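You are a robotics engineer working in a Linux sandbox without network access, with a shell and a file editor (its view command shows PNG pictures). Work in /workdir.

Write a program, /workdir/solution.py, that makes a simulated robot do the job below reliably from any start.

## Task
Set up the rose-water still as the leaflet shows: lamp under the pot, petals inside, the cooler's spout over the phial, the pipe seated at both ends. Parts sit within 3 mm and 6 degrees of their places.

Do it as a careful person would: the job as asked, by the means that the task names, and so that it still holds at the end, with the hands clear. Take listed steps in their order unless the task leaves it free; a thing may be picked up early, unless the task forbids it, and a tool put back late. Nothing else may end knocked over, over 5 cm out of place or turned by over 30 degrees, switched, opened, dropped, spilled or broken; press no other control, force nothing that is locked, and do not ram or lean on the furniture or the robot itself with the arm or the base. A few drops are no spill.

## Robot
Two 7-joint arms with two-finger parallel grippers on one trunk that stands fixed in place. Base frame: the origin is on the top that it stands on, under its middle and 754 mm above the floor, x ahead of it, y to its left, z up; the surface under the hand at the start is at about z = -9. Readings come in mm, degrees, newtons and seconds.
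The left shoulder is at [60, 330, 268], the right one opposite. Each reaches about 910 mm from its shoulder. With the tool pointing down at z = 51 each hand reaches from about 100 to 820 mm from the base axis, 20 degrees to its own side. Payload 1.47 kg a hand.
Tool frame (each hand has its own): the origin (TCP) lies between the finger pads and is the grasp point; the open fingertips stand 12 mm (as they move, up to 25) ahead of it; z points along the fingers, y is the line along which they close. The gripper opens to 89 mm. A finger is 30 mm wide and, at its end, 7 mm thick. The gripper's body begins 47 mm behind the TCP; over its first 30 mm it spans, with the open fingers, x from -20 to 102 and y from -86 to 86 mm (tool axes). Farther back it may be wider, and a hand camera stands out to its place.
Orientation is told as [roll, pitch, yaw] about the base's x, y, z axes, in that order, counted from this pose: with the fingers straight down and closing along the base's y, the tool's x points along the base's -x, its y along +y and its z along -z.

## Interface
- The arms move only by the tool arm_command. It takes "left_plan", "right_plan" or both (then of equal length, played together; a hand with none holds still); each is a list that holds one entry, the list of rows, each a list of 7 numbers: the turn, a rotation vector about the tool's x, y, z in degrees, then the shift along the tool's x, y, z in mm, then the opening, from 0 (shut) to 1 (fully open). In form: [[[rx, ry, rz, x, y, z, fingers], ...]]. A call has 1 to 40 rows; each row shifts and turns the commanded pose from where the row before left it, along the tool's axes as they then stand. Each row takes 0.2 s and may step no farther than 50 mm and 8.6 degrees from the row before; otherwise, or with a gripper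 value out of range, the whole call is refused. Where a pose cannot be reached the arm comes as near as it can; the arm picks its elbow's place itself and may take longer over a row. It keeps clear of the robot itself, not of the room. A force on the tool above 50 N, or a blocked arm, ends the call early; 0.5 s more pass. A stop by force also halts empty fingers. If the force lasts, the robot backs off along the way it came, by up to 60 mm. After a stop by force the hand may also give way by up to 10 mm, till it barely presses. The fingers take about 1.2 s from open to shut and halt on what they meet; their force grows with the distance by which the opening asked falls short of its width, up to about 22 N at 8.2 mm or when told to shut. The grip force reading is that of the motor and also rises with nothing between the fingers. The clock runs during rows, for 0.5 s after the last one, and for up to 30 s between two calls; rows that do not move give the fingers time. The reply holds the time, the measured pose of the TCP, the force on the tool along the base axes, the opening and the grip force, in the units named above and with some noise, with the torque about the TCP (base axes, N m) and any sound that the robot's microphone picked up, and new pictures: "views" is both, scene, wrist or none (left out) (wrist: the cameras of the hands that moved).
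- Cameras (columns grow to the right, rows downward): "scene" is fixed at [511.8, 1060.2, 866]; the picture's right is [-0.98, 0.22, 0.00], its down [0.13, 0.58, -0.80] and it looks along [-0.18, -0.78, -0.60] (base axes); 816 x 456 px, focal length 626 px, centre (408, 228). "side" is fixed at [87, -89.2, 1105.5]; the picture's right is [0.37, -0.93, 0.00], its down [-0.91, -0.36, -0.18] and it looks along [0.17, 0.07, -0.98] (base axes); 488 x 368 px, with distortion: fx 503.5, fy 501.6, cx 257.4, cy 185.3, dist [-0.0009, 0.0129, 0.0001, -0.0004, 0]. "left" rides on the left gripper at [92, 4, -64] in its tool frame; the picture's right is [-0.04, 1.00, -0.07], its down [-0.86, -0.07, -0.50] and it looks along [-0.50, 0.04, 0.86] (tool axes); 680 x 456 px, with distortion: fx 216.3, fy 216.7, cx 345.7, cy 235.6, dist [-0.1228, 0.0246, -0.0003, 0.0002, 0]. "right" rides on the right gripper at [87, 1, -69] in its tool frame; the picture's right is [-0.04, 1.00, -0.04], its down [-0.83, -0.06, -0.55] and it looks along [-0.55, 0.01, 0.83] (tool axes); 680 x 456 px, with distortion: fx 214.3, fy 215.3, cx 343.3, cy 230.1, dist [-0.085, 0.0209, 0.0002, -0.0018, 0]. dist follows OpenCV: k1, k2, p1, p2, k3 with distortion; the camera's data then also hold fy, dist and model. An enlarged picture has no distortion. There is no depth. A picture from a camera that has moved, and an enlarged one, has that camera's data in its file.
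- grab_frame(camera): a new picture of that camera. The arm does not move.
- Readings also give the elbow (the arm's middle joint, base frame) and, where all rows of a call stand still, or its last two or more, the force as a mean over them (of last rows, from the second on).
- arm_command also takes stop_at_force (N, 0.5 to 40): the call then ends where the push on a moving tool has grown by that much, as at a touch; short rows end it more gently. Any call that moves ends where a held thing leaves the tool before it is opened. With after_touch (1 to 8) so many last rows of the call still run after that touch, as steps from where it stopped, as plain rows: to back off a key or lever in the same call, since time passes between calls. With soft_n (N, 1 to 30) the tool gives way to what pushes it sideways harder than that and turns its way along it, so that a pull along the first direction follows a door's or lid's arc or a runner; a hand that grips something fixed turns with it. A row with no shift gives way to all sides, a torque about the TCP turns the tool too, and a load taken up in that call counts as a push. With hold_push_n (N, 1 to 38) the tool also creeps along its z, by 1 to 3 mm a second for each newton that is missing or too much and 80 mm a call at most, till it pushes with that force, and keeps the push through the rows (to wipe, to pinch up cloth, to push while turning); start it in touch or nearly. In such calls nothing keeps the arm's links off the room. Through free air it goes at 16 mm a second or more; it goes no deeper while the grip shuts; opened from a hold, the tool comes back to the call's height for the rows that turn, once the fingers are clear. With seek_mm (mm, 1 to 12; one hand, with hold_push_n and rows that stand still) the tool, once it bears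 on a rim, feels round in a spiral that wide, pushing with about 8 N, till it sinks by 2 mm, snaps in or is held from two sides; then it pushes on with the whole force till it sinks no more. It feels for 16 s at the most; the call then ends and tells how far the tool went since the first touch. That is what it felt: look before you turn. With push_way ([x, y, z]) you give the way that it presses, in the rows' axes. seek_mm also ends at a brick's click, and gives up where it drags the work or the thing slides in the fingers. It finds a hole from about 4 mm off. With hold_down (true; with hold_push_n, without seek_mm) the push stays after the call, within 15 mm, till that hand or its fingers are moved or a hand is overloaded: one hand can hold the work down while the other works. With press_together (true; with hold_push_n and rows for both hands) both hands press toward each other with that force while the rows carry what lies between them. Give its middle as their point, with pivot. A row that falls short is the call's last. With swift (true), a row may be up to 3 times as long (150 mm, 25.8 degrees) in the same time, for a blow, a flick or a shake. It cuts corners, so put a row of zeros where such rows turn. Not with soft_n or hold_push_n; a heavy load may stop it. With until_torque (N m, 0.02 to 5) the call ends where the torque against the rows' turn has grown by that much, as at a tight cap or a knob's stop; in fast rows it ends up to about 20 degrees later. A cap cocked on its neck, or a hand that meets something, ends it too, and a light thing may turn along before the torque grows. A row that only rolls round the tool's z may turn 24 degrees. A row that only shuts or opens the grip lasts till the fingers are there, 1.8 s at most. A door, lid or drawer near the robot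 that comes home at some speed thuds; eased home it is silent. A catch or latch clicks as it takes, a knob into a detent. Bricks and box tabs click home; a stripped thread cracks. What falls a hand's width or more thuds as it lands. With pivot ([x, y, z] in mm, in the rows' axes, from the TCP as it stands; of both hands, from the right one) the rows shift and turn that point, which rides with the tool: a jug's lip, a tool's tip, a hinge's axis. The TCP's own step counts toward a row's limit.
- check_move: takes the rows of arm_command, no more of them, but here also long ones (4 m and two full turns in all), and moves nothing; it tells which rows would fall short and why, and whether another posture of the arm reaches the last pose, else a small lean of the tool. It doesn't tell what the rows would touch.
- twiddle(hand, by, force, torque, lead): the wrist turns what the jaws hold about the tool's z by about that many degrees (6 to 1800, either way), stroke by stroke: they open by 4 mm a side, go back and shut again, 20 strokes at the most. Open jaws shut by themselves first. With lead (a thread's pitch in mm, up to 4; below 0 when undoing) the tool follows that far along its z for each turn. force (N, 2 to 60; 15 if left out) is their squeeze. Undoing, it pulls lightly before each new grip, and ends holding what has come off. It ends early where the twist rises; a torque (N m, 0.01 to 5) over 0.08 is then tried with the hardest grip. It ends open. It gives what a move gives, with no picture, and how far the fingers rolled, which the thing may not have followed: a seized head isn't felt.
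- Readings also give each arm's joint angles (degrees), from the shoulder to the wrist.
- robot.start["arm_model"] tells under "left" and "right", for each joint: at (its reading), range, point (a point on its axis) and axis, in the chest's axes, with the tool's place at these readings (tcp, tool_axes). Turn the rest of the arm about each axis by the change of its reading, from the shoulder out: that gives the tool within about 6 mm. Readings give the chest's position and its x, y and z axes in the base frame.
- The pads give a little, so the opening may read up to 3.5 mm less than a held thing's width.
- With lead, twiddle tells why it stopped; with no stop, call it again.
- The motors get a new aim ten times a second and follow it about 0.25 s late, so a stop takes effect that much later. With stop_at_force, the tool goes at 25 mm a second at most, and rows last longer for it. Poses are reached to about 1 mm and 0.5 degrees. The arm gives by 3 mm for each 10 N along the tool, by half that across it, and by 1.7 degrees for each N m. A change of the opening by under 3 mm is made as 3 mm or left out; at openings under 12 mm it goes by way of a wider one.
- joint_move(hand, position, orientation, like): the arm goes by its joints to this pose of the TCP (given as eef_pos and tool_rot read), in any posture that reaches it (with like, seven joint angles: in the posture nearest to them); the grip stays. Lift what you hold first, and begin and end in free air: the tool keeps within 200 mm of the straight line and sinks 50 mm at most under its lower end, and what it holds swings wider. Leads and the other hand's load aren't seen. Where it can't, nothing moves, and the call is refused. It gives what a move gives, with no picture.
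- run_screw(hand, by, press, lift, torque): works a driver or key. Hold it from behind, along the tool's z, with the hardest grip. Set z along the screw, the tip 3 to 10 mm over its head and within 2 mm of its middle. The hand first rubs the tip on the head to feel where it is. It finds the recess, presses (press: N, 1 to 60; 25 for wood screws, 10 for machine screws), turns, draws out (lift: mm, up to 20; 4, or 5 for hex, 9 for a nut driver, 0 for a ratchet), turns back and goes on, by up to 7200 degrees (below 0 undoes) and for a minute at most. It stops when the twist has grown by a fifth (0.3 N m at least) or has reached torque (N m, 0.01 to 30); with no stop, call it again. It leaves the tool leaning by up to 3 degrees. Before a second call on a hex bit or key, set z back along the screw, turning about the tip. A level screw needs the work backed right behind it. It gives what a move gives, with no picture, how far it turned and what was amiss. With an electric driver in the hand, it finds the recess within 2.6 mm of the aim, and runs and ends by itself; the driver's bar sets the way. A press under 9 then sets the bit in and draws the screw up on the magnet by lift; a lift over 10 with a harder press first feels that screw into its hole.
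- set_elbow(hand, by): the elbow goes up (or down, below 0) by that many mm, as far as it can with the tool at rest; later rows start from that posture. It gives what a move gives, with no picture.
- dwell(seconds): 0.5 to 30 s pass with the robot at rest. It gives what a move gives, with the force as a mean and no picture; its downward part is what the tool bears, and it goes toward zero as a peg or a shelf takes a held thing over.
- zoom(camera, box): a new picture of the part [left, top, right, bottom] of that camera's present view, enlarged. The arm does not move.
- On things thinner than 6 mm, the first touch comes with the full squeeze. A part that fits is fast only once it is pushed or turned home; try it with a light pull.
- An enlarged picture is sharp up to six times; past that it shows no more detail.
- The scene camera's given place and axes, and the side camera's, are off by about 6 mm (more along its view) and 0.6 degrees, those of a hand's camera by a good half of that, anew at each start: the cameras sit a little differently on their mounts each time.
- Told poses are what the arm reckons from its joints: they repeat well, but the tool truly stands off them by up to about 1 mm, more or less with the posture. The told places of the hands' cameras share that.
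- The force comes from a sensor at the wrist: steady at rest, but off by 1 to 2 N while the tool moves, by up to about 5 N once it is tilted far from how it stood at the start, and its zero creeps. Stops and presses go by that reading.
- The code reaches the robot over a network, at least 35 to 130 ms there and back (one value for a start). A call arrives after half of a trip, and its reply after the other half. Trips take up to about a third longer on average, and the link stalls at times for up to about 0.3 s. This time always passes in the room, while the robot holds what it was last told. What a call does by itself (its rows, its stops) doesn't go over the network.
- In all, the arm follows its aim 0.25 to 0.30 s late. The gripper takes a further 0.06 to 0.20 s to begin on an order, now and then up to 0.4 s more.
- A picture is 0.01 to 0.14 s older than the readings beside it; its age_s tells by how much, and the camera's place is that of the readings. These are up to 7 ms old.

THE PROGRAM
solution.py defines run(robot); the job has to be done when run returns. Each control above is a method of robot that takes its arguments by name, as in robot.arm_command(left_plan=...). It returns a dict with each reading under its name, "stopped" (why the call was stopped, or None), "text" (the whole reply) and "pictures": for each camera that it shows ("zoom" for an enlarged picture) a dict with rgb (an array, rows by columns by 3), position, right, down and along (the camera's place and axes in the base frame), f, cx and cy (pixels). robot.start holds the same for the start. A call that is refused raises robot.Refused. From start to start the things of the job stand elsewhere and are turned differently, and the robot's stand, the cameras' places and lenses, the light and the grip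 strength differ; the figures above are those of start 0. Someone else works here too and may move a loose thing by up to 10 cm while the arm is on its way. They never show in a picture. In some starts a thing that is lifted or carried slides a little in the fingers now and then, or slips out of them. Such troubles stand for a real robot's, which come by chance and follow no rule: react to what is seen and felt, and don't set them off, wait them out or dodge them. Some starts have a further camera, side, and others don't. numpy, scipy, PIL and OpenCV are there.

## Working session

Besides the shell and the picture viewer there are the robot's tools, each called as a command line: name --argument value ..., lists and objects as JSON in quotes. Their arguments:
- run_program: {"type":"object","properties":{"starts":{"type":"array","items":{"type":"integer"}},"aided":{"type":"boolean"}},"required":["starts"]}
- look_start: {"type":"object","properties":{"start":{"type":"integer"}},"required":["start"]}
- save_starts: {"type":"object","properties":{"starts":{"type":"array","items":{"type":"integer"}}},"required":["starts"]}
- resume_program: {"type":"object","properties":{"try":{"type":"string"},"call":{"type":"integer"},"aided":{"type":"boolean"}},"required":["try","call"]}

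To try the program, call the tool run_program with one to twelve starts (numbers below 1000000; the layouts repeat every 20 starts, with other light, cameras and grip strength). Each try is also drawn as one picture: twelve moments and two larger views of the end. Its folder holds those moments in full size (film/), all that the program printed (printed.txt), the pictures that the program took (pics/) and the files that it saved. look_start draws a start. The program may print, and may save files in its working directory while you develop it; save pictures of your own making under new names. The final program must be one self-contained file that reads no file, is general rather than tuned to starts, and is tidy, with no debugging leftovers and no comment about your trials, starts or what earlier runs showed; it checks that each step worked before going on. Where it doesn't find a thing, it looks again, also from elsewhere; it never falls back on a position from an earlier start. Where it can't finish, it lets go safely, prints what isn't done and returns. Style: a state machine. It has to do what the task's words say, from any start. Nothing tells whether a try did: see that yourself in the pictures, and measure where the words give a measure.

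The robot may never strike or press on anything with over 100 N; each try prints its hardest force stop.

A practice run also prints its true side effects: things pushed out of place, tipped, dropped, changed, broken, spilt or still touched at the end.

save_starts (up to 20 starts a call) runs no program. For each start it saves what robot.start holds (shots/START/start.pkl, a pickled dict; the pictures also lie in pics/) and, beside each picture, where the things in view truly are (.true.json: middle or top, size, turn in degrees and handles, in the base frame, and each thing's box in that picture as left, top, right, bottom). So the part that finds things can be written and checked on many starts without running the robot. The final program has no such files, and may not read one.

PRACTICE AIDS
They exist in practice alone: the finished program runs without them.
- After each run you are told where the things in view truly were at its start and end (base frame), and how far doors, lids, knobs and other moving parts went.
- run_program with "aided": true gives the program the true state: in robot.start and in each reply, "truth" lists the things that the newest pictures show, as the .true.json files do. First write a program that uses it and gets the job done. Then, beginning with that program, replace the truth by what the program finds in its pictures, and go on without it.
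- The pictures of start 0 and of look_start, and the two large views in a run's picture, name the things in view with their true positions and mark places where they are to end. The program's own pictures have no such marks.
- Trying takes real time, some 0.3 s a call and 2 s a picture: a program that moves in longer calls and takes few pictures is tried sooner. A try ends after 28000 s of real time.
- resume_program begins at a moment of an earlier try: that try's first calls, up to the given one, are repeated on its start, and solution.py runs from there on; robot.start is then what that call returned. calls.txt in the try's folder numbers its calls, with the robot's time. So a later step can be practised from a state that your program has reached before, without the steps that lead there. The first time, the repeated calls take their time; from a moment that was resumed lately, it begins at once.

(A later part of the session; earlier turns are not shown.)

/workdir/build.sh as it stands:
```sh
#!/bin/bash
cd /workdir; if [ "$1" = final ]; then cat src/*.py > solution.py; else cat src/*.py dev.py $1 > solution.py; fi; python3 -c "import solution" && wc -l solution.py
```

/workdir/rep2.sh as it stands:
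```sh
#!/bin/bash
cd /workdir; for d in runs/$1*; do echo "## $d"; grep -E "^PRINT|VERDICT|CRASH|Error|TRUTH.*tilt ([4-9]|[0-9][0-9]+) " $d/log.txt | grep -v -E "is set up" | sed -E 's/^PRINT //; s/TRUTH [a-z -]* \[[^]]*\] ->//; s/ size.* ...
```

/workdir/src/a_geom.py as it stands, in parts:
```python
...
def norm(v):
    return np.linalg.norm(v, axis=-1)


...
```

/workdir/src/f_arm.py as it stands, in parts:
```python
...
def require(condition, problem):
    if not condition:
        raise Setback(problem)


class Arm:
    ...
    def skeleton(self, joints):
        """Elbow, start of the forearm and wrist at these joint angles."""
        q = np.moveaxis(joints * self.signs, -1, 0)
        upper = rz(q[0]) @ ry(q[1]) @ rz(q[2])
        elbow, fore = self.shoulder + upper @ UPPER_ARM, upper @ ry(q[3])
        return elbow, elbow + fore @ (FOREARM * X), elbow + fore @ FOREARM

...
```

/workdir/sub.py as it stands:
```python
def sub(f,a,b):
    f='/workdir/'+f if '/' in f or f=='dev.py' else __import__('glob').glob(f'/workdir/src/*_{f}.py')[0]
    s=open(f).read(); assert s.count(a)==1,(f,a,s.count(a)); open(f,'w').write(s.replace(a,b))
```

```bash
cd /workdir && grep -c "does not sink" runs/0{16,17,18,19,20,21,22,23}*/log.txt | grep -v ":0"; sed -n 172,192p runs/023_start90/log.txt | cut -c1-200; cat w/tfall.py
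```

```text
runs/022_start82/log.txt:2
runs/023_start93/log.txt:6
  fit#53 cooler 1 q 0.83 dx [ 1.02  2.26 -0.98 -0.54  0.07 -0.2 ]  at [ 284.11 -184.45    4.73] tilt 0.3 yaw -86.9
  fit#54 pipe 1 q 0.86 dx [ 0.35 -2.2   1.63  5.54  1.39 -0.08]  at [ 379.37 -276.34    4.35] tilt 3.8 yaw -91.6
== APPROACH phial t=285.5 real=443
  swing r [ 223. -331.  247.]  [  4. -49.   1. 151.  -3.  96. -12.]
  follow r 2 -> [ 223.7 -331.   128.8] err [ 0.57 -0.45  0.16] 0.1d w 8.1 F [ 0.1  0.  -0.2] 
== GRASP phial t=297.6 real=465
  follow r 2 -> [ 223.6 -331.   128.8] err [ 0.27 -0.29  0.1 ] 0.1d w 53.1 F [-0.1 -0.1 -0.2] 
  fit#55 phial 1 q 0.75 dx [-0.54 -0.77 -0.23  1.08 -3.34  0.  ]  at [ 224.6  -330.39    5.27] tilt 3.7 
  fit#56 phial 1 q 0.94 dx [-1.61 -1.18  0.44 -0.04  0.09 -0.  ]  at [ 221.72 -331.39    5.88] tilt 0.1 
  follow r 2 -> [ 221.6 -331.1   49.7] err [0.11 0.46 0.25] 0.2d w 53.1 F [-0.4  0.1 -0.4] 
  fit#57 phial 1 q 0.91 dx [-0.43 -0.48  0.42  0.13 -0.32 -0.  ]  at [ 221.45 -331.8     6.3 ] tilt 0.4 
  follow r 2 -> [ 221.  -332.3   49.7] err [ 0.01 -0.24 -0.18] 0.2d w 53.1 F [-0.4  0.  -0.4] 
  follow r 2 -> [ 221.5 -332.1   50. ] err [0.51 0.05 0.19] 0.1d w 36.8 F [ 0.1 -0.2 -0.6] 
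  follow r 1 -> [ 221.3 -332.    75.5] err [-0.2  0.1  0.5] 0.1d w 36.8 F [-0.5 -0.2 -1.2] 
  fit#58 phial 1 q 0.87 dx [ 0.34  0.15  0.22 -0.1   0.1   0.1 ]  at [13.64  0.06 41.86] tilt 161.9 
  fit#59 phial 1 q 0.87 dx [ 0.34  0.15  0.22 -0.1   0.11  0.1 ]  at [13.64  0.06 41.85] tilt 161.9 
== CARRY phial t=308.8 real=479
  TRUTH swan-neck pipe [382.0, -277.0, 40.0] -> [385.0, -277.0, 40.0] yaw -91.0 tilt 8 size [136.0, 9.0, 67.0]
  follow r 18 -> [342.6  55.3 142.4] err [-1.32  0.85 -0.53] 0.1d w 36.8 F [-0.5 -0.1 -1. ] 
  follow r 4 -> [331.3 118.4 141.8] err [-0.18  0.15 -1.1 ] 0.1d w 36.8 F [-0.4  0.  -1. ] 
  fit#60 stand 2 q 0.89 dx [ 0.08 -1.29  0.4   0.04  0.06 -0.21] [ 0.   -0.06 -0.01 -0.02] at [360.72  16.11  -2.46] tilt 0.1 yaw 106.0
# offline: can a fallen part be brought to its seat? usage: tfall.py part[,part] layouts...
import sys; sys.path.insert(0,'.')
from lib import *
TILT=dict(lamp=[125,125,90],phial=[90],pot=[36,73,112],basket=[76],dome=[110,110,90],cooler=[90],pipe=[90])
class FV:
    def __init__(s,T):
        g=grid((0,-700),(700,700),2); m=np.zeros(len(g))
        for b in ('pipe board','pot board'):
            if b in T:
                t=T[b]; l=(g-t['centre'])@rz(t['yaw']); m[(abs(l[:,0])<t['size'][0]/2)&(abs(l[:,1])<t['size'][1]/2)]=1
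        s.m=m.reshape(351,701); s.colours=(s.m,s.m)
    def lookup(s,p): return np.clip((p[...,0]/2).astype(int),0,350),np.clip(((p[...,1]+700)/2).astype(int),0,700)
    def shows(s,p): return np.ones(len(p),bool)
def scene(s,n):
    arms,K,W,T=true_world(s); st=W['stand'].pose
    J=Job.__new__(Job); J.arms,J.kinds,J.things,J.table,J.name=arms,K,W,st.t[2],n; J.visits=Counter(); J.random=np.random.default_rng(0)
    for m in LEAFLET_ORDER[:LEAFLET_ORDER.index(n)]: W[m]=Thing(K[m],st@Pose(t=K[m].seat))
    return J,FV(T)
def hops(J,V):
    o=''; n=J.name
    for hop in range(4):
        th,room,seat=J.things[n],J.room(n),J.seat_of(n)
        J.resting_places=resting_places(th,J.free_spots(V),J.arms)
        for goal,a,g,w in J.plans(): break
        else: return o+'X',0
        o+=f'{a.name[0]}{angle_between(g.R[:,2],-Z):.0f}'+('w' if w>30 else '')
        if norm(goal.t-seat.t)<1: return o,1
        load=Thing(th.kind,g.inv); tool=room.placings(a,load,w,goal)[0][1]
        p=tool@load.pose; o+='_' if p.tilt>60 else '^'
        if p.tilt<60: p=Pose(turn_onto(p.R[:,2],Z)@p.R,np.r_[p.t[:2],J.table+4])
        J.things[n]=Thing(th.kind,p)
    return o+'LOOP',0
if __name__=='__main__':
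  for n in sys.argv[1].split(','):
    ok=N=0; O=[]; t0=time.time()
    for s in map(int,sys.argv[2:]):
        r=np.random.default_rng(s); J,V=scene(s%20,n); k=J.kind
        if n not in J.things: continue
        a,b=J.things[n].middle,J.seat_of(n).t; tree=cKDTree(np.vstack([J.room(n).things]+[x.shoulder+85*spokes(30) for x in J.arms])[:,:2])
        while 1:
            R=rz(r.uniform(0,360))@(ry(r.choice(TILT[n])) if k.round else k.lying[r.integers(len(k.lying))])
            c=a+(b-a)*r.uniform(0,.9)+r.normal(0,45,3); th=Thing(k,Pose(R)); z=J.table+8*V.m[V.lookup(c)]
            th=Thing(k,Pose(R,np.r_[c[:2]-th.middle[:2],z-th.points[:,2].min()]))
            if tree.query(th.points[:,:2])[0].min()>3 and 100<c[0]<520: break
        J.things[n]=th; o,g=hops(J,V); ok+=g; N+=1
        O.append(f'{s}:{o}'+('' if g else f'@{th.middle[0]:.0f},{th.middle[1]:.0f},t{th.pose.tilt:.0f},h{heading(R[:,2]):.0f}'))
    print(n,f'{ok}/{N} {time.time()-t0:.0f}s',' '.join(O),flush=True)
```

```bash
cd /workdir && python3 - <<'E'
from sub import sub
sub('plan','''        """Whether the forearm or the wrist comes too near a thing."""
        return norm(self.things[::4, None] - np.linspace(*arm.skeleton(joints)[1:], 8)).min() < 75
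''','''        """Whether the forearm or the wrist comes too near the table or a thing."""
        forearm = np.linspace(*arm.skeleton(joints)[1:], 8)
        return min(norm(self.things[::4, None] - forearm).min(), forearm[:, 2].min() - self.table) < 75
''')
sub('arm','''        return reply["stopped"]
''','''        require("blocked" not in (reply["stopped"] or ""), "the arm has met something")
        return reply["stopped"]
''')
E
./build.sh; export OMP_NUM_THREADS=1; (timeout 550 python3 w/tfall.py pipe $(seq 0 19) > w/o1.txt &  timeout 550 python3 w/tfall.py phial,cooler $(seq 0 19) > w/o2.txt; wait); cat w/o1.txt w/o2.txt
```

```text
1838 solution.py
pipe 19/20 13s 0:r91 1:l90 2:r90 3:l90 4:l90 5:l90 6:l90 7:l88 8:r90 9:r90 10:r90_r90_r90_r90_LOOP@399,-286,t90,h-2 11:l90 12:r89 13:r90 14:l90 15:l90 16:r91 17:r89 18:r91 19:r90
phial 20/20 119s 0:r75 1:l60 2:r35w 3:r90w_r75 4:r120w_l75 5:r60w 6:l60 7:l75w 8:l75w 9:r60 10:r75 11:r26w 12:l90 13:r120w_l26w 14:l75 15:r90w_l75 16:r90_l75 17:r60 18:r75w_r26w 19:r75^r0w
cooler 20/20 16s 0:r26w 1:l45w 2:r90 3:l60w 4:r26w 5:r75 6:l35 7:r26w 8:r35w 9:r26 10:r75 11:l75w 12:r60w 13:r35w 14:l45w 15:r26w 16:r35w 17:r26w 18:r26w 19:r60w
```

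```bash
cd /workdir && export OMP_NUM_THREADS=1; (timeout 550 python3 w/tfall.py pipe $(seq 20 99) > w/o1.txt &  timeout 550 python3 w/tfall.py lamp,basket,dome $(seq 0 19) > w/o2.txt; wait); cat w/o1.txt w/o2.txt; grep -n -E "^==|PRINT|TRUTH|DROP" runs/023_start91/log.txt | grep -E "pipe" | cut -c1-150 | grep -v -E "CHOOSE|INSPECT|LOCATE|APPROACH" | head -50
```

```text
pipe 77/80 47s 20:r91 21:l90 22:r89 23:l90 24:l90 25:l90 26:l90 27:r90 28:r90 29:r90 30:r90_r90_r90_r90_LOOP@371,-267,t90,h175 31:r89 32:r89 33:r90 34:r89 35:l90 36:r90 37:r91 38:r89 39:r90 40:r90 41:l90 42:r91 43:l90 44:l89 45:l90 46:l90 47:l88 48:r90 49:r89 50:r89 51:l90 52:r89 53:r90 54:r90 55:l90 56:l90 57:r89 58:r88 59:r89 60:r90 61:l90 62:l90 63:l90 64:l89 65:l90 66:l90 67:r89 68:r90 69:r89 70:r90_r90_r90_r90_LOOP@414,-314,t90,h165 71:l90 72:r89 73:r90 74:r90 75:l89 76:r90 77:r91 78:r90 79:r92 80:r90 81:l90 82:r91 83:l90 84:l90 85:l89 86:r88 87:r90 88:r90 89:r90 90:r90_r90_r90_r90_LOOP@393,-292,t90,h-122 91:r89 92:r89 93:r90 94:r90 95:l90 96:r90 97:r88 98:r89 99:r89
611:== GRASP pipe t=803.4 real=1136
620:== CARRY pipe t=813.8 real=1147
623:  DROP pipe [383.56 -36.13 102.58]
627:PRINT pipe: DROPPED
628:== RECOVER pipe t=823.8 real=1158
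629:  TRUTH swan-neck pipe [451.0, -192.0, 41.0] -> [395.0, -8.0, 4.0] yaw -158.0 tilt 91 size [140.0, 10.0, 69.0]
656:== GRASP pipe t=854.1 real=1197
664:  TRUTH swan-neck pipe [395.0, -8.0, 4.0] -> [390.0, -1.0, 4.0] yaw -153.0 tilt 91 size [140.0, 10.0, 69.0]
672:== CARRY pipe t=865.4 real=1210
673:== SET_ASIDE pipe t=865.4 real=1210
675:== PUT_DOWN pipe t=870.5 real=1218
679:  TRUTH swan-neck pipe [390.0, -1.0, 4.0] -> [285.0, -161.0, 12.0] yaw -45.0 tilt 91 size [140.0, 10.0, 69.0]
707:== GRASP pipe t=912.0 real=1264
719:== CARRY pipe t=924.0 real=1278
725:== SEAT pipe t=937.0 real=1296
737:  TRUTH swan-neck pipe [285.0, -161.0, 12.0] -> [351.0, 95.0, 219.0] yaw -155.0 tilt 0 size [140.0, 10.0, 69.0]
740:== CHECK pipe t=949.5 real=1315
```

```bash
cd /workdir && tail -32 runs/023_start91/log.txt | cut -c1-200; cat w/o2.txt
```

```text
  fit#238 dome 1 q 0.94 dx [-0.    0.36  0.09  0.    0.    0.  ]  at [409.64 122.86 146.1 ] tilt 1.5 
  fit#239 cooler 1 q 0.88 dx [-0.23  0.38  0.05  0.    0.    0.  ]  at [291.09  68.5   84.46] tilt 0.2 yaw -155.1
  follow r 1 -> [357.8  75.8 260.7] err [ 0.56 -0.23 -0.58] 0.3d w 8.8 F [ 0.4  0.2 -1.3] 
  follow r 1 -> [357.1  75.8 257.2] err [-0.15 -0.24 -0.08] 0.3d w 8.8 F [ 0.4  0.3 -1.3] 
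  follow r 1 -> [357.6  76.  241.8] err [ 0.29 -0.07  6.08] 0.4d w 8.8 F [ 0.3  0.4 -0.1] stopped in row 14 (right hand): the force on the tool changed by as much as was asked; the
  follow r 2 -> [357.6  76.  241.7] err [ 0.   0.  -0.1] 0.0d w 17.5 F [ 0.2  0.1 -0.9] 
  TRUTH swan-neck pipe [285.0, -161.0, 12.0] -> [351.0, 95.0, 219.0] yaw -155.0 tilt 0 size [140.0, 10.0, 69.0]
  follow r 1 -> [366.   57.5 241.8] err [-0.08 -0.39  0.07] 0.1d w 17.5 F [ 0.2  0.4 -0.9] 
  follow r 1 -> [385.   16.5 242.4] err [-0.01 -0.21  0.52] 0.6d w 17.5 F [ 0.5  0.4 -1. ] 
== CHECK pipe t=949.5 real=1315
  fit#240 pipe 1 q 0.91 dx [-0.23 -0.21 -0.37  0.05  0.22 -0.06]  at [349.41  95.72 184.91] tilt 0.3 yaw -154.8
  seated pipe True [ 0.11  0.2  -1.32] tilt 0.3 [-0.3  -0.07  0.24]
== CHOOSE pipe t=949.5 real=1316
== INSPECT stand t=949.5 real=1316
  follow r 2 -> [384.6  17.  336.2] err [-0.4   0.5   0.17] 0.1d w 17.5 F [ 0.6  0.3 -1.1] 
  swing r [282. -67. 336.]  [ 50. -57.  -0. 158.  -0.  42.   0.]
  swing r [263. 141. 336.]  [63. 12.  4. 84. -1. 90.  0.]
  fit#241 stand 2 q 0.71 dx [ 0.9  -1.36  0.21 -0.03 -0.01  0.24] [0.   0.16 0.13 0.11] at [336.25  86.69  -2.02] tilt 0.1 yaw -155.6
  fit#242 phial 2 q 0.83 dx [ 1.44 -1.98  0.43 -0.23 -0.51  0.  ] [ 0.   -0.09 -0.11  0.07] at [237.81  41.8   16.36] tilt 0.4 
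  fit#243 pot 2 q 0.89 dx [ 0.77 -2.03  0.06 -0.78  0.05  0.01] [ 0.   -0.11 -0.61  0.02] at [412.48 119.38  56.23] tilt 1.5 
  fit#244 dome 2 q 0.66 dx [ 1.64 -2.35 -0.85  0.27  0.71  0.03] [ 0.    0.08 -0.12  0.37] at [410.87 120.66 145.25] tilt 0.8 
  fit#245 cooler 2 q 0.78 dx [ 1.19 -2.26 -0.72  0.33  0.52  1.  ] [ 0.   -0.15 -0.39  0.39] at [291.76  66.82  83.61] tilt 0.5 yaw -154.2
  fit#246 pipe 2 q 0.79 dx [ 1.6  -0.97 -0.09 -0.31  0.04 -0.33] [ 0.   -0.08  0.4   0.4 ] at [350.99  94.57 184.81] tilt 0.1 yaw -155.1
  seated pipe True [-0.31 -1.16 -0.57] tilt 0.2 [-0.04 -0.24 -0.01]
  seated cooler True [ 0.24  0.41 -0.07] tilt 0.6 [-0.54 -0.23  1.5 ]
  seated dome True [ 0.37 -0.95  0.4 ] tilt 1.1 
  seated pot True [-0.76  0.59 -0.14] tilt 1.4 
  seated phial True [0.04 0.36 0.18] tilt 0.4 
== FINISH stand t=959.4 real=1326
  swing r [ 184. -710.  398.]  [-69. -14.  -3. 104.  -1.  90.   1.]
PRINT The still is set up.
VERDICT lamp:0.9/0 phial:0.8/0 pot:0.7/1 basket:2.3/1 dome:1.1/1 cooler:0.8/1 pipe:0.4/1 OK t=964.5
```

run_program --starts '[100,101,102,103,104,105,106,107,108,109,110,111]' --aided true

```text
start 100: the program ran to its end; ended at 520 s after 377 calls; force stops 0; side effects: none; picture: runs/024_start100/film.png
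truly, at the start (base frame, mm): still stand middle [229.0, -32.0, 36.0], turned 23.0 degrees; spirit lamp middle [215.0, 384.0, 13.0], turned -113.0 degrees; blue phial middle [186.0, -383.0, 25.0], turned 62.0 degrees; copper still pot middle [430.0, 298.0, 48.0], turned 5.0 degrees; petal basket middle [299.0, 215.0, 30.0], turned -140.0 degrees; onion dome middle [373.0, 179.0, 31.0], turned -57.0 degrees; coil cooler middle [283.0, -237.0, 54.0], turned 145.0 degrees; swan-neck pipe middle [421.0, -333.0, 32.0], turned -91.0 degrees; still leaflet middle [618.0, -35.0, 114.0], turned -89.0 degrees; pipe board middle [336.0, -331.0, 8.0], turned -91.0 degrees; pot board middle [357.0, 254.0, -5.0], turned -93.0 degrees; small yellow t-shirt middle [614.0, 339.0, 23.0], its own corners (two of the hem, then the upper outer ends) [[693.0, 341.0, -8.0], [621.0, 335.0, -8.0], [567.0, 439.0, -8.0], [667.0, 261.0, -8.0]], the middle of its top edge [531.0, 363.0, -4.0], 20% lying open
truly, at the end (base frame, mm): still stand middle [229.0, -32.0, 36.0], turned 23.0 degrees; spirit lamp middle [155.0, -64.0, 26.0], turned 134.0 degrees; blue phial middle [327.0, 9.0, 39.0], turned 115.0 degrees; copper still pot middle [155.0, -63.0, 97.0], turned -48.0 degrees; petal basket middle [155.0, -62.0, 134.0], turned -178.0 degrees; onion dome middle [155.0, -64.0, 167.0], turned -96.0 degrees; coil cooler middle [289.0, -7.0, 130.0], turned 21.0 degrees; swan-neck pipe middle [214.0, -39.0, 206.0], turned 24.0 degrees

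start 101: the program ran to its end; ended at 622 s after 432 calls; force stops 0; side effects: none; picture: runs/024_start101/film.png
truly, at the start (base frame, mm): still stand middle [256.0, 149.0, 37.0], turned -4.0 degrees; spirit lamp middle [267.0, 550.0, 18.0], turned -4.0 degrees; blue phial middle [140.0, -208.0, 23.0], turned -67.0 degrees; copper still pot middle [406.0, 535.0, 50.0], turned 124.0 degrees; petal basket middle [258.0, 391.0, 31.0], turned -47.0 degrees; onion dome middle [366.0, 395.0, 32.0], turned 69.0 degrees; coil cooler middle [292.0, -96.0, 56.0], turned -9.0 degrees; swan-neck pipe middle [385.0, -119.0, 33.0], turned -90.0 degrees; still leaflet middle [579.0, 155.0, 123.0], turned -96.0 degrees; pipe board middle [298.0, -120.0, 9.0], turned -90.0 degrees; pot board middle [346.0, 484.0, -5.0], turned -99.0 degrees; small yellow t-shirt middle [612.0, 536.0, 23.0], its own corners (two of the hem, then the upper outer ends) [[692.0, 533.0, -7.0], [619.0, 532.0, -7.0], [572.0, 639.0, -8.0], [660.0, 454.0, -8.0]], the middle of its top edge [531.0, 566.0, -4.0], 20% lying open
truly, at the end (base frame, mm): still stand middle [256.0, 149.0, 37.0], turned -4.0 degrees; spirit lamp middle [174.0, 155.0, 27.0], turned 170.0 degrees; blue phial middle [364.0, 141.0, 40.0], turned -137.0 degrees; copper still pot middle [174.0, 155.0, 100.0], turned 75.0 degrees; petal basket middle [173.0, 156.0, 138.0], turned -127.0 degrees; onion dome middle [173.0, 157.0, 172.0], turned 4.0 degrees; coil cooler middle [322.0, 145.0, 134.0], turned -4.0 degrees; swan-neck pipe middle [238.0, 152.0, 212.0], turned -5.0 degrees

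start 102: the program ran to its end; ended at 518 s after 371 calls; force stops 0; side effects: none; picture: runs/024_start102/film.png
truly, at the start (base frame, mm): still stand middle [278.0, -35.0, 41.0], turned -174.0 degrees; spirit lamp middle [183.0, 429.0, 22.0], turned 109.0 degrees; blue phial middle [226.0, -277.0, 34.0], turned 113.0 degrees; copper still pot middle [308.0, 490.0, 49.0], turned 12.0 degrees; petal basket middle [234.0, 340.0, 35.0], turned 40.0 degrees; onion dome middle [322.0, 352.0, 36.0], turned -110.0 degrees; coil cooler middle [347.0, -149.0, 59.0], turned 106.0 degrees; swan-neck pipe middle [429.0, -221.0, 37.0], turned -87.0 degrees; still leaflet middle [583.0, 85.0, 119.0], turned -89.0 degrees; pipe board middle [345.0, -226.0, 13.0], turned -87.0 degrees; pot board middle [291.0, 351.0, 0.0], turned -86.0 degrees; small yellow t-shirt middle [548.0, 465.0, 28.0], its own corners (two of the hem, then the upper outer ends) [[626.0, 475.0, -2.0], [555.0, 462.0, -2.0], [491.0, 560.0, -3.0], [608.0, 392.0, -3.0]], the middle of its top edge [462.0, 481.0, 1.0], 20% lying open
truly, at the end (base frame, mm): still stand middle [278.0, -35.0, 41.0], turned -174.0 degrees; spirit lamp middle [358.0, -27.0, 32.0], turned -1.0 degrees; blue phial middle [173.0, -45.0, 44.0], turned 120.0 degrees; copper still pot middle [357.0, -27.0, 102.0], turned -147.0 degrees; petal basket middle [357.0, -28.0, 139.0], turned -14.0 degrees; onion dome middle [358.0, -28.0, 171.0], turned 153.0 degrees; coil cooler middle [214.0, -40.0, 134.0], turned -176.0 degrees; swan-neck pipe middle [295.0, -33.0, 210.0], turned -175.0 degrees

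start 103: the program ran to its end; ended at 526 s after 369 calls; force stops 0; side effects: none; picture: runs/024_start103/film.png
truly, at the start (base frame, mm): still stand middle [236.0, 65.0, 40.0], turned 166.0 degrees; spirit lamp middle [272.0, 514.0, 21.0], turned 85.0 degrees; blue phial middle [303.0, -277.0, 34.0], turned -158.0 degrees; copper still pot middle [379.0, 545.0, 50.0], turned -99.0 degrees; petal basket middle [293.0, 316.0, 35.0], turned -156.0 degrees; onion dome middle [342.0, 335.0, 36.0], turned -131.0 degrees; coil cooler middle [330.0, -179.0, 59.0], turned -65.0 degrees; swan-neck pipe middle [414.0, -182.0, 37.0], turned -84.0 degrees; still leaflet middle [587.0, 92.0, 121.0], turned -93.0 degrees; pipe board middle [327.0, -191.0, 12.0], turned -84.0 degrees; pot board middle [304.0, 420.0, -2.0], turned -91.0 degrees; small yellow t-shirt middle [568.0, 498.0, 26.0], its own corners (two of the hem, then the upper outer ends) [[646.0, 506.0, -5.0], [575.0, 495.0, -5.0], [514.0, 595.0, -5.0], [626.0, 424.0, -5.0]], the middle of its top edge [483.0, 517.0, -1.0], 20% lying open
truly, at the end (base frame, mm): still stand middle [236.0, 65.0, 40.0], turned 166.0 degrees; spirit lamp middle [316.0, 45.0, 31.0], turned -34.0 degrees; blue phial middle [129.0, 91.0, 43.0], turned -172.0 degrees; copper still pot middle [316.0, 46.0, 104.0], turned 128.0 degrees; petal basket middle [317.0, 45.0, 142.0], turned 161.0 degrees; onion dome middle [316.0, 45.0, 176.0], turned -175.0 degrees; coil cooler middle [170.0, 82.0, 138.0], turned 166.0 degrees; swan-neck pipe middle [251.0, 61.0, 216.0], turned 166.0 degrees

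start 104: the program ran to its end; ended at 507 s after 382 calls; force stops 0; side effects: none; picture: runs/024_start104/film.png
truly, at the start (base frame, mm): still stand middle [327.0, 74.0, 39.0], turned 161.0 degrees; spirit lamp middle [262.0, 478.0, 20.0], turned -94.0 degrees; blue phial middle [189.0, -321.0, 24.0], turned 85.0 degrees; copper still pot middle [451.0, 488.0, 51.0], turned -117.0 degrees; petal basket middle [314.0, 382.0, 33.0], turned 59.0 degrees; onion dome middle [340.0, 288.0, 34.0], turned -65.0 degrees; coil cooler middle [316.0, -150.0, 57.0], turned -171.0 degrees; swan-neck pipe middle [423.0, -211.0, 35.0], turned -88.0 degrees; pipe board middle [338.0, -213.0, 11.0], turned -88.0 degrees; still leaflet middle [617.0, 66.0, 125.0], turned -93.0 degrees; pot board middle [352.0, 389.0, -3.0], turned -91.0 degrees
truly, at the end (base frame, mm): still stand middle [327.0, 74.0, 39.0], turned 161.0 degrees; spirit lamp middle [404.0, 48.0, 29.0], turned 173.0 degrees; blue phial middle [225.0, 109.0, 41.0], turned 78.0 degrees; copper still pot middle [404.0, 49.0, 101.0], turned 179.0 degrees; petal basket middle [402.0, 49.0, 138.0], turned -6.0 degrees; onion dome middle [403.0, 48.0, 171.0], turned -85.0 degrees; coil cooler middle [266.0, 96.0, 133.0], turned 159.0 degrees; swan-neck pipe middle [342.0, 68.0, 210.0], turned 161.0 degrees

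start 105: the program ran to its end; ended at 512 s after 360 calls; force stops 0; side effects: none; picture: runs/024_start105/film.png
truly, at the start (base frame, mm): still stand middle [321.0, 4.0, 37.0], turned 156.0 degrees; spirit lamp middle [219.0, 417.0, 19.0], turned -142.0 degrees; blue phial middle [303.0, -307.0, 31.0], turned 60.0 degrees; copper still pot middle [440.0, 415.0, 50.0], turned 90.0 degrees; petal basket middle [246.0, 295.0, 32.0], turned -144.0 degrees; onion dome middle [362.0, 282.0, 33.0], turned -11.0 degrees; coil cooler middle [332.0, -204.0, 56.0], turned -26.0 degrees; swan-neck pipe middle [398.0, -238.0, 34.0], turned -98.0 degrees; still leaflet middle [613.0, 38.0, 116.0], turned -90.0 degrees; pipe board middle [314.0, -226.0, 10.0], turned -98.0 degrees; pot board middle [361.0, 378.0, -3.0], turned -96.0 degrees
truly, at the end (base frame, mm): still stand middle [321.0, 4.0, 37.0], turned 156.0 degrees; spirit lamp middle [395.0, -30.0, 28.0], turned 148.0 degrees; blue phial middle [225.0, 48.0, 40.0], turned -174.0 degrees; copper still pot middle [394.0, -29.0, 99.0], turned 20.0 degrees; petal basket middle [394.0, -29.0, 135.0], turned 176.0 degrees; onion dome middle [393.0, -29.0, 168.0], turned -65.0 degrees; coil cooler middle [262.0, 32.0, 131.0], turned 154.0 degrees; swan-neck pipe middle [335.0, -2.0, 207.0], turned 155.0 degrees

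start 106: the program ran to its end; ended at 651 s after 434 calls; force stops 0; side effects: none; picture: runs/024_start106/film.png
truly, at the start (base frame, mm): still stand middle [214.0, 130.0, 42.0], turned 89.0 degrees; spirit lamp middle [213.0, 504.0, 24.0], turned 81.0 degrees; blue phial middle [215.0, -335.0, 15.0], turned 180.0 degrees; copper still pot middle [372.0, 531.0, 55.0], turned 156.0 degrees; petal basket middle [210.0, 386.0, 37.0], turned 96.0 degrees; onion dome middle [303.0, 345.0, 38.0], turned 110.0 degrees; coil cooler middle [284.0, -96.0, 62.0], turned 157.0 degrees; swan-neck pipe middle [406.0, -160.0, 39.0], turned -83.0 degrees; small yellow t-shirt middle [541.0, 519.0, 28.0], its own corners (two of the hem, then the upper outer ends) [[620.0, 529.0, -3.0], [548.0, 516.0, -3.0], [485.0, 614.0, -3.0], [601.0, 446.0, -3.0]], the middle of its top edge [456.0, 535.0, 1.0], 20% lying open; still leaflet middle [588.0, 203.0, 121.0], turned -86.0 degrees; pot board middle [275.0, 436.0, 0.0], turned -79.0 degrees; pipe board middle [319.0, -170.0, 14.0], turned -83.0 degrees
truly, at the end (base frame, mm): still stand middle [214.0, 130.0, 42.0], turned 89.0 degrees; spirit lamp middle [214.0, 47.0, 33.0], turned -41.0 degrees; blue phial middle [216.0, 239.0, 45.0], turned -178.0 degrees; copper still pot middle [214.0, 47.0, 106.0], turned 65.0 degrees; petal basket middle [214.0, 47.0, 144.0], turned 21.0 degrees; onion dome middle [214.0, 47.0, 178.0], turned 49.0 degrees; coil cooler middle [215.0, 197.0, 140.0], turned 89.0 degrees; swan-neck pipe middle [215.0, 113.0, 219.0], turned 89.0 degrees

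start 107: the program ran to its end; ended at 491 s after 360 calls; force stops 0; side effects: none; picture: runs/024_start107/film.png
truly, at the start (base frame, mm): still stand middle [291.0, 122.0, 43.0], turned -143.0 degrees; spirit lamp middle [264.0, 516.0, 25.0], turned 141.0 degrees; blue phial middle [204.0, -261.0, 37.0], turned 165.0 degrees; copper still pot middle [415.0, 451.0, 56.0], turned 2.0 degrees; petal basket middle [216.0, 330.0, 38.0], turned 44.0 degrees; onion dome middle [264.0, 430.0, 39.0], turned 30.0 degrees; coil cooler middle [326.0, -130.0, 61.0], turned 65.0 degrees; swan-neck pipe middle [406.0, -190.0, 40.0], turned -92.0 degrees; still leaflet middle [586.0, 171.0, 123.0], turned -90.0 degrees; pipe board middle [322.0, -187.0, 16.0], turned -92.0 degrees; pot board middle [325.0, 421.0, 3.0], turned -92.0 degrees; small yellow t-shirt middle [600.0, 490.0, 30.0], its own corners (two of the hem, then the upper outer ends) [[679.0, 491.0, 0.0], [606.0, 486.0, 0.0], [555.0, 591.0, 0.0], [651.0, 411.0, 0.0]], the middle of its top edge [517.0, 517.0, 4.0], 20% lying open
truly, at the end (base frame, mm): still stand middle [291.0, 122.0, 43.0], turned -143.0 degrees; spirit lamp middle [355.0, 170.0, 34.0], turned 58.0 degrees; blue phial middle [208.0, 59.0, 46.0], turned -141.0 degrees; copper still pot middle [355.0, 169.0, 104.0], turned -52.0 degrees; petal basket middle [356.0, 169.0, 141.0], turned 21.0 degrees; onion dome middle [354.0, 171.0, 174.0], turned -24.0 degrees; coil cooler middle [240.0, 84.0, 137.0], turned -143.0 degrees; swan-neck pipe middle [304.0, 133.0, 212.0], turned -142.0 degrees

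start 108: the program ran to its end; ended at 529 s after 393 calls; force stops 0; side effects: none; picture: runs/024_start108/film.png
truly, at the start (base frame, mm): still stand middle [272.0, 41.0, 46.0], turned -128.0 degrees; spirit lamp middle [231.0, 412.0, 28.0], turned 128.0 degrees; blue phial middle [242.0, -404.0, 32.0], turned 121.0 degrees; copper still pot middle [352.0, 401.0, 59.0], turned -152.0 degrees; petal basket middle [248.0, 310.0, 41.0], turned -145.0 degrees; onion dome middle [341.0, 265.0, 42.0], turned 88.0 degrees; coil cooler middle [277.0, -225.0, 65.0], turned 114.0 degrees; swan-neck pipe middle [358.0, -250.0, 42.0], turned -89.0 degrees; still leaflet middle [572.0, 64.0, 132.0], turned -95.0 degrees; pipe board middle [271.0, -252.0, 18.0], turned -89.0 degrees; pot board middle [316.0, 342.0, 4.0], turned -87.0 degrees
truly, at the end (base frame, mm): still stand middle [272.0, 41.0, 46.0], turned -128.0 degrees; spirit lamp middle [323.0, 105.0, 36.0], turned -98.0 degrees; blue phial middle [205.0, -44.0, 49.0], turned -158.0 degrees; copper still pot middle [323.0, 106.0, 109.0], turned 159.0 degrees; petal basket middle [324.0, 105.0, 147.0], turned 175.0 degrees; onion dome middle [323.0, 106.0, 181.0], turned 66.0 degrees; coil cooler middle [232.0, -11.0, 142.0], turned -128.0 degrees; swan-neck pipe middle [283.0, 55.0, 221.0], turned -127.0 degrees

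start 109: the program ran to its end; ended at 499 s after 358 calls; force stops 0; side effects: none; picture: runs/024_start109/film.png
truly, at the start (base frame, mm): still stand middle [260.0, -180.0, 43.0], turned 6.0 degrees; spirit lamp middle [172.0, 136.0, 25.0], turned -112.0 degrees; blue phial middle [264.0, -567.0, 29.0], turned -68.0 degrees; copper still pot middle [281.0, 273.0, 56.0], turned -70.0 degrees; petal basket middle [229.0, 73.0, 38.0], turned -9.0 degrees; onion dome middle [317.0, 143.0, 39.0], turned 95.0 degrees; coil cooler middle [326.0, -377.0, 61.0], turned -107.0 degrees; swan-neck pipe middle [441.0, -422.0, 39.0], turned -87.0 degrees; still leaflet middle [592.0, -91.0, 130.0], turned -85.0 degrees; pipe board middle [355.0, -426.0, 15.0], turned -87.0 degrees; pot board middle [272.0, 180.0, 2.0], turned -78.0 degrees; small yellow t-shirt middle [535.0, 277.0, 30.0], its own corners (two of the hem, then the upper outer ends) [[613.0, 290.0, -1.0], [543.0, 274.0, -1.0], [475.0, 369.0, -1.0], [598.0, 207.0, -1.0]], the middle of its top edge [450.0, 290.0, 3.0], 20% lying open
truly, at the end (base frame, mm): still stand middle [260.0, -180.0, 43.0], turned 6.0 degrees; spirit lamp middle [179.0, -188.0, 34.0], turned -61.0 degrees; blue phial middle [366.0, -170.0, 46.0], turned -3.0 degrees; copper still pot middle [179.0, -188.0, 105.0], turned -95.0 degrees; petal basket middle [179.0, -187.0, 142.0], turned -33.0 degrees; onion dome middle [180.0, -187.0, 175.0], turned 85.0 degrees; coil cooler middle [325.0, -173.0, 137.0], turned 6.0 degrees; swan-neck pipe middle [244.0, -181.0, 214.0], turned 6.0 degrees

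start 110: the program ran to its end; ended at 515 s after 371 calls; force stops 0; side effects: none; picture: runs/024_start110/film.png
truly, at the start (base frame, mm): still stand middle [362.0, 17.0, 44.0], turned 106.0 degrees; spirit lamp middle [259.0, 412.0, 26.0], turned 52.0 degrees; blue phial middle [202.0, -344.0, 37.0], turned 176.0 degrees; copper still pot middle [407.0, 404.0, 56.0], turned -80.0 degrees; petal basket middle [242.0, 301.0, 38.0], turned 76.0 degrees; onion dome middle [359.0, 282.0, 39.0], turned 106.0 degrees; coil cooler middle [284.0, -204.0, 62.0], turned -87.0 degrees; swan-neck pipe middle [382.0, -277.0, 40.0], turned -92.0 degrees; pipe board middle [297.0, -274.0, 16.0], turned -92.0 degrees; still leaflet middle [584.0, -30.0, 124.0], turned -96.0 degrees; pot board middle [342.0, 337.0, 3.0], turned -97.0 degrees; small yellow t-shirt middle [600.0, 374.0, 31.0], its own corners (two of the hem, then the upper outer ends) [[679.0, 374.0, 1.0], [606.0, 370.0, 1.0], [556.0, 476.0, 0.0], [650.0, 294.0, 0.0]], the middle of its top edge [517.0, 402.0, 4.0], 20% lying open
truly, at the end (base frame, mm): still stand middle [362.0, 17.0, 44.0], turned 106.0 degrees; spirit lamp middle [384.0, -59.0, 34.0], turned -37.0 degrees; blue phial middle [332.0, 118.0, 47.0], turned -77.0 degrees; copper still pot middle [384.0, -60.0, 105.0], turned -139.0 degrees; petal basket middle [385.0, -60.0, 141.0], turned 32.0 degrees; onion dome middle [384.0, -60.0, 174.0], turned 77.0 degrees; coil cooler middle [343.0, 78.0, 137.0], turned 107.0 degrees; swan-neck pipe middle [366.0, 0.0, 213.0], turned 106.0 degrees

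start 111: the program ran to its end; ended at 984 s after 831 calls; force stops 0; side effects: still pipe is still touched; picture: runs/024_start111/film.png
truly, at the start (base frame, mm): still stand middle [336.0, 88.0, 45.0], turned -156.0 degrees; spirit lamp middle [217.0, 466.0, 26.0], turned 37.0 degrees; blue phial middle [275.0, -370.0, 31.0], turned 82.0 degrees; copper still pot middle [403.0, 463.0, 58.0], turned 127.0 degrees; petal basket middle [234.0, 323.0, 39.0], turned 1.0 degrees; onion dome middle [392.0, 296.0, 40.0], turned -92.0 degrees; coil cooler middle [347.0, -172.0, 64.0], turned -46.0 degrees; swan-neck pipe middle [451.0, -193.0, 41.0], turned -83.0 degrees; pipe board middle [365.0, -203.0, 17.0], turned -83.0 degrees; still leaflet middle [628.0, 136.0, 124.0], turned -86.0 degrees; pot board middle [338.0, 387.0, 3.0], turned -94.0 degrees
truly, at the end (base frame, mm): still stand middle [336.0, 88.0, 45.0], turned -156.0 degrees; spirit lamp middle [411.0, 121.0, 35.0], turned -89.0 degrees; blue phial middle [237.0, 43.0, 48.0], turned 105.0 degrees; copper still pot middle [411.0, 121.0, 108.0], turned 76.0 degrees; petal basket middle [411.0, 121.0, 146.0], turned -25.0 degrees; onion dome middle [412.0, 122.0, 179.0], turned -101.0 degrees; coil cooler middle [275.0, 61.0, 141.0], turned -154.0 degrees; swan-neck pipe middle [168.0, -708.0, 368.0], turned 104.0 degrees
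```

```bash
cd /workdir && ./rep2.sh 024 14 130
```

```text
## runs/024_start100
VERDICT lamp:0.8/0 phial:0.7/0 pot:0.3/1 basket:1.2/1 dome:0.9/1 cooler:0.3/2 pipe:0.7/1 OK t=519.8
## runs/024_start101
lamp: the move was stopped in row 5 (left hand): the held thing left the tool; the commanded pose is now the measured one
phial: no longer where last seen: phial
VERDICT lamp:0.3/0 phial:0.7/0 pot:0.5/1 basket:1.4/1 dome:2.4/1 cooler:1.1/0 pipe:2.1/1 OK t=621.6
## runs/024_start102
VERDICT lamp:1/0 phial:1/0 pot:0.6/1 basket:1.4/1 dome:1.2/1 cooler:1.6/2 pipe:0.7/1 OK t=518.1
## runs/024_start103
VERDICT lamp:1.4/0 phial:0.9/0 pot:1.4/0 basket:1/0 dome:1.4/0 cooler:1.8/0 pipe:1.6/0 OK t=526
## runs/024_start104
VERDICT lamp:0.4/0 phial:1.5/0 pot:0.8/1 basket:2/1 dome:1/1 cooler:1.8/3 pipe:1.2/1 OK t=506.8
## runs/024_start105
VERDICT lamp:1.8/0 phial:0.9/0 pot:1.4/1 basket:0.7/1 dome:1.5/1 cooler:1.6/2 pipe:1.5/1 OK t=512.2
## runs/024_start106
lamp: no longer where last seen: lamp
VERDICT lamp:1.5/0 phial:1.2/0 pot:1.2/1 basket:1.2/1 dome:1.4/1 cooler:1.1/0 pipe:1.7/0 OK t=650.9
## runs/024_start107
VERDICT lamp:1.1/0 phial:1.7/0 pot:0.6/0 basket:1.4/0 dome:2.7/0 cooler:1.2/1 pipe:1.3/2 OK t=491
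## runs/024_start108
lamp: the move was stopped in row 6 (left hand): the held thing left the tool; the commanded pose is now the measured one
VERDICT lamp:0.9/0 phial:0.7/0 pot:0.5/1 basket:1.5/1 dome:1.2/1 cooler:1.1/0 pipe:0.9/1 OK t=529.1
## runs/024_start109
VERDICT lamp:1.2/0 phial:0.9/0 pot:1/0 basket:1.4/0 dome:1.4/0 cooler:0.7/0 pipe:0.8/0 OK t=499.1
## runs/024_start110
VERDICT lamp:0.5/0 phial:1/0 pot:0.8/0 basket:1/0 dome:0.9/0 cooler:1.3/1 pipe:1.4/0 OK t=514.6
## runs/024_start111
basket: the move was stopped in row 9 (left hand): the held thing left the tool; the commanded pose is now the measured one
      6 pipe: it does not sink into its seat
      4 pipe: it has missed its seat
Not done, not in place: pipe.
VERDICT lamp:0.7/0 phial:0.9/0 pot:1/1 basket:1.2/1 dome:1.3/1 cooler:0.6/2 pipe:837/100 BAD t=983.8
```

```bash
cd /workdir && n=$(grep -n "== LOCATE pipe" runs/024_start111/log.txt | head -1 | cut -d: -f1); sed -n "$n,$((n+75))p" runs/024_start111/log.txt | cut -c1-175 | sed 's/stopped in row.*/STOP/'
```

```text
== LOCATE pipe t=466.5 real=766
  swing r [ 273. -184.  295.]  [ 33. -77.   1. 166.   1.  61.  -0.]
  swing r [ 488. -247.  295.]  [  8.  -4.   3. 110.   0.  80.   0.]
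  fit#122 pipe 2 q 0.69 dx [ 1.31  0.06  1.11 -0.23 -1.33 -0.13] [ 0.    0.17 -1.53 -0.43] at [ 449.65 -194.69    2.42] tilt 3.8 yaw -83.0
  search#123 pipe 1 0.86 (array([ 450.87, -194.36,   39.32]), 0.6, -83) 0.7s
  fit#124 pipe 1 q 0.76 dx [ 1.02 -0.25 -0.32  0.54 -2.89  0.48]  at [ 453.39 -194.35    6.05] tilt 2.4 yaw -82.9
== APPROACH pipe t=474.6 real=776
  swing r [ 452. -196.  295.]  [ 16. -13.  -0. 120.   6.  73. -82.]
  follow r 2 -> [ 452.4 -194.8  133.6] err [0.32 0.73 0.12] 0.1d w 64.4 F [-0.4  0.2 -0.2] 
== GRASP pipe t=481.4 real=781
  follow r 2 -> [ 452.4 -194.9  133.7] err [0.21 0.37 0.18] 0.1d w 24.5 F [-0.3  0.3 -0.2] 
  fit#125 pipe 1 q 0.87 dx [-0.18  2.5  -0.65 -2.49  1.14  0.17]  at [ 449.87 -193.36    5.73] tilt 3.2 yaw -83.2
  fit#126 pipe 1 q 0.92 dx [ 0.63  1.11 -0.48  0.19 -0.06 -0.11]  at [ 451.37 -193.2     5.86] tilt 0.5 yaw -83.5
  follow r 2 -> [ 452.2 -194.6   76.4] err [0.08 0.01 0.02] 0.2d w 24.5 F [0.  0.4 0.2] 
  fit#127 pipe 1 q 0.95 dx [-0.11 -0.15 -0.48  0.42 -0.39  0.08]  at [ 451.49 -193.1     5.38] tilt 0.4 yaw -83.4
  follow r 2 -> [ 452.  -195.2   75.3] err [ 0.24 -0.16 -0.6 ] 0.1d w 24.5 F [-0.3  0.1 -0.2] 
  follow r 2 -> [ 452.  -195.2   75.3] err [ 0.16 -0.11 -0.39] 0.1d w 8.4 F [-0.1  0.1 -0.2] 
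  follow r 1 -> [ 451.8 -195.1  100.3] err [-0.2  0.1  0. ] 0.1d w 8.8 F [-0.1  0.4 -0.8] 
== CARRY pipe t=492.0 real=792
  follow r 17 -> [327.4 137.6 292.7] err [-1.71 -0.53  0.73] 0.3d w 8.8 F [-0.3  0.1 -0.5] 
  follow r 4 -> [370.4  46.8 255.9] err [-0.39 -0.43 -0.11] 0.3d w 8.8 F [-0.3  0.1 -1. ] 
  follow r 3 -> [349.2  92.5 292.5] err [-0.75 -0.18  0.5 ] 0.3d w 8.8 F [-0.4 -0.1 -0.7] 
  fit#128 dome 3 q 0.87 dx [ 1.06 -0.38  0.41  0.26  0.17 -0.  ] [ 0.    0.   -0.06  0.02  0.05 -0.03 -0.02] at [411.18 120.38 144.69] tilt 0.7 
  fit#129 cooler 3 q 0.79 dx [ 0.04  0.8  -0.53  0.21 -0.65  0.09] [ 0.    0.   -0.02  0.01  0.02  0.01 -0.02] at [292.52  67.51  82.84] tilt 0.7 yaw -154.8
  swing l [241. 365. 315.]  [-69. -48.   2. 149.  37. 114.  49.]
== SEAT pipe t=506.0 real=811
  fit#130 dome 1 q 0.74 dx [ 2.37 -2.84  0.27  0.    0.    0.  ]  at [413.55 117.54 144.96] tilt 0.7 
  fit#131 cooler 1 q 0.64 dx [ 1.96 -4.37  0.09  0.    0.    0.  ]  at [294.48  63.14  82.94] tilt 0.7 yaw -154.8
  fit#132 pipe 2 q 0.52 dx [-0.23 -0.12 -0.29  0.08 -0.51  0.73] [0. 0. 0. 0.] at [-6.07 -0.46 69.43] tilt 173.6 yaw -179.3
  fit#133 pipe 2 q 0.52 dx [-0.19  0.05  1.1   0.31 -2.09 -0.3 ] [0. 0. 0. 0.] at [-6.95 -0.38 70.72] tilt 172.0 yaw 179.7
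  fit#134 pipe 2 q 0.72 dx [-0.02 -2.25  0.34  1.95 -0.05  1.43] [0. 0. 0. 0.] at [-6.41 -3.71 78.01] tilt 173.7 yaw -178.7
  follow r 2 -> [349.9  91.7 285.9] err [-0.02 -0.26  0.33] 0.3d w 8.8 F [-0.2  0.2 -0.1] 
  fit#135 dome 1 q 0.77 dx [ 2.21 -2.72  0.27  0.    0.    0.  ]  at [413.39 117.67 144.95] tilt 0.7 
  fit#136 cooler 1 q 0.65 dx [ 1.92 -4.2   0.08  0.    0.    0.  ]  at [294.44  63.3   82.92] tilt 0.7 yaw -154.8
  fit#137 pipe 2 q 0.75 dx [ 0.23  0.3  -0.28  0.12 -0.39  0.52] [0. 0. 0. 0.] at [-6.4  -3.51 77.71] tilt 173.3 yaw -178.2
  fit#138 pipe 2 q 0.74 dx [ 0.25  0.28 -0.3   0.09 -0.42  0.52] [0. 0. 0. 0.] at [-6.4 -3.5 77.7] tilt 173.3 yaw -178.2
  follow r 1 -> [349.   91.7 281.8] err [-0.32 -0.44  0.55] 0.5d w 8.8 F [-0.3  0.4 -0.4] 
  follow r 1 -> [349.1  92.1 277.5] err [-0.24 -0.04  0.25] 0.3d w 8.8 F [-0.5  0.5 -0.3] 
  follow r 1 -> [350.1  92.9 274.2] err [ 0.65  0.71 18.5 ] 0.3d w 8.8 F [-0.1  0.3 -0.5] STOP
  follow r 1 -> [349.1  92.  285.5] err [-0.95 -0.88  0.25] 0.0d w 8.8 F [-0.4  0.2 -0.7] 
  fit#139 dome 1 q 0.78 dx [ 2.17 -2.82  0.36  0.    0.    0.  ]  at [413.35 117.56 145.05] tilt 0.7 
  fit#140 cooler 1 q 0.67 dx [ 1.75 -4.24  0.15  0.    0.    0.  ]  at [294.28  63.27  82.99] tilt 0.7 yaw -154.8
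  fit#141 pipe 2 q 0.75 dx [-1.05 -0.14 -0.8  -0.18 -2.38 -0.59] [0. 0. 0. 0.] at [-8.84 -3.51 76.79] tilt 171.1 yaw -178.8
  fit#142 pipe 2 q 0.75 dx [-1.06 -0.14 -0.83 -0.2  -2.48 -0.59] [0. 0. 0. 0.] at [-8.91 -3.5  76.75] tilt 171.0 yaw -178.8
  follow r 1 -> [347.7  90.7 281.2] err [ 0.05 -0.26  0.66] 0.2d w 8.8 F [-0.5  0.2 -0.7] 
  follow r 1 -> [346.7  90.3 276.6] err [-0.97 -0.67  0.06] 0.2d w 8.8 F [-0.4  0.3 -0.8] 
  follow r 1 -> [346.9  90.9 275.2] err [-0.87 -0.11 20.21] 0.2d w 8.8 F [-0.3  0.7  0.2] STOP
  follow r 1 -> [346.7  90.7 284.8] err [-0.16 -0.18  0.26] 0.0d w 8.8 F [ 0.   0.3 -0.8] 
  fit#143 dome 1 q 0.76 dx [ 2.03 -2.88  0.36  0.    0.    0.  ]  at [413.21 117.51 145.05] tilt 0.7 
  fit#144 cooler 1 q 0.66 dx [ 1.68 -4.4   0.1   0.    0.    0.  ]  at [294.2   63.11  82.94] tilt 0.7 yaw -154.8
  fit#145 pipe 2 q 0.73 dx [ 0.3  -0.07  0.17 -0.16 -0.15  0.11] [0. 0. 0. 0.] at [-8.62 -3.5  76.95] tilt 171.0 yaw -178.7
  fit#146 pipe 2 q 0.72 dx [ 0.3  -0.07  0.18 -0.16 -0.16  0.11] [0. 0. 0. 0.] at [-8.62 -3.49 76.95] tilt 171.0 yaw -178.7
  follow r 1 -> [350.1  91.2 280.8] err [ 0.41 -0.52  0.14] 0.3d w 8.8 F [-0.5  0.2 -0.1] 
  follow r 1 -> [350.3  91.3 276.6] err [ 0.59 -0.43 -0.06] 0.3d w 8.8 F [-0.2  0.2 -0.5] 
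  follow r 1 -> [351.1  92.1 274.1] err [ 1.29  0.33 18.99] 0.3d w 8.8 F [-0.4  0.7 -0.2] STOP
  follow r 1 -> [349.8  92.  285. ] err [-1.25 -0.08  0.32] 0.5d w 8.8 F [-0.1  0.3 -0.4] 
  fit#147 dome 1 q 0.75 dx [ 2.27 -2.84  0.41  0.    0.    0.  ]  at [413.45 117.54 145.09] tilt 0.7 
  fit#148 cooler 1 q 0.65 dx [ 1.67 -4.25  0.15  0.    0.    0.  ]  at [294.2   63.26  83.  ] tilt 0.7 yaw -154.8
  fit#149 pipe 2 q 0.73 dx [-0.69  0.13 -0.52 -0.16 -1.17  0.05] [0. 0. 0. 0.] at [-9.98 -3.28 76.35] tilt 169.9 yaw -178.6
  fit#150 pipe 2 q 0.73 dx [-0.7   0.14 -0.54 -0.18 -1.22  0.05] [0. 0. 0. 0.] at [-10.01  -3.26  76.33] tilt 169.8 yaw -178.6
  follow r 1 -> [346.2  91.6 280.2] err [-1.05 -0.29 -0.02] 0.4d w 8.8 F [-0.5  0.1 -0.5] 
  follow r 1 -> [347.   91.9 276. ] err [-0.26  0.   -0.22] 0.4d w 8.8 F [-0.4  0.1 -0.6] 
  follow r 1 -> [347.8  91.7 274. ] err [ 0.43 -0.24 19.34] 0.3d w 8.8 F [ 0.3  0.8 -0.1] STOP
  follow r 1 -> [346.7  92.  284. ] err [-1.05  0.32 -0.21] 0.1d w 8.8 F [-0.2  0.3 -0.6] 
  fit#151 dome 1 q 0.78 dx [ 2.07 -2.93  0.42  0.    0.    0.  ]  at [413.24 117.45 145.1 ] tilt 0.7 
  fit#152 cooler 1 q 0.70 dx [ 1.7  -4.45  0.11  0.    0.    0.  ]  at [294.22  63.06  82.95] tilt 0.7 yaw -154.8
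  fit#153 pipe 2 q 0.75 dx [-0.48  0.02 -0.45 -0.13 -1.39  0.03] [0. 0. 0. 0.] at [-11.24  -3.19  75.8 ] tilt 168.5 yaw -178.5
  fit#154 pipe 2 q 0.75 dx [-0.48  0.03 -0.46 -0.13 -1.45  0.03] [0. 0. 0. 0.] at [-11.27  -3.18  75.78] tilt 168.4 yaw -178.5
  follow r 1 -> [347.4  89.1 280. ] err [-0.44 -0.32  0.19] 0.5d w 8.8 F [-0.1  0.8 -0.5] 
  follow r 1 -> [347.6  89.8 275.5] err [-0.26  0.37 -0.31] 0.4d w 8.8 F [-0.3  0.5 -0.6] 
  follow r 1 -> [347.9  90.2 273.7] err [-0.07  0.72 19.45] 0.4d w 8.8 F [-0.4  0.6 -0.1] STOP
  follow r 1 -> [347.3  89.8 283.7] err [-0.55 -0.38 -0.1 ] 0.1d w 8.8 F [-0.2  0.1 -0.9] 
  fit#155 dome 1 q 0.78 dx [ 1.99 -3.02  0.37  0.    0.    0.  ]  at [413.17 117.36 145.05] tilt 0.7 
  fit#156 cooler 1 q 0.66 dx [ 1.73 -4.4   0.09  0.    0.    0.  ]  at [294.25  63.1   82.93] tilt 0.7 yaw -154.8
  fit#157 pipe 2 q 0.73 dx [-0.46  0.05 -0.12 -0.02 -0.85 -0.07] [0. 0. 0. 0.] at [-12.17  -3.12  75.61] tilt 167.7 yaw -178.6
  fit#158 pipe 2 q 0.73 dx [-0.47  0.04 -0.13  0.01 -0.89 -0.05] [0. 0. 0. 0.] at [-12.2   -3.15  75.59] tilt 167.6 yaw -178.6
```

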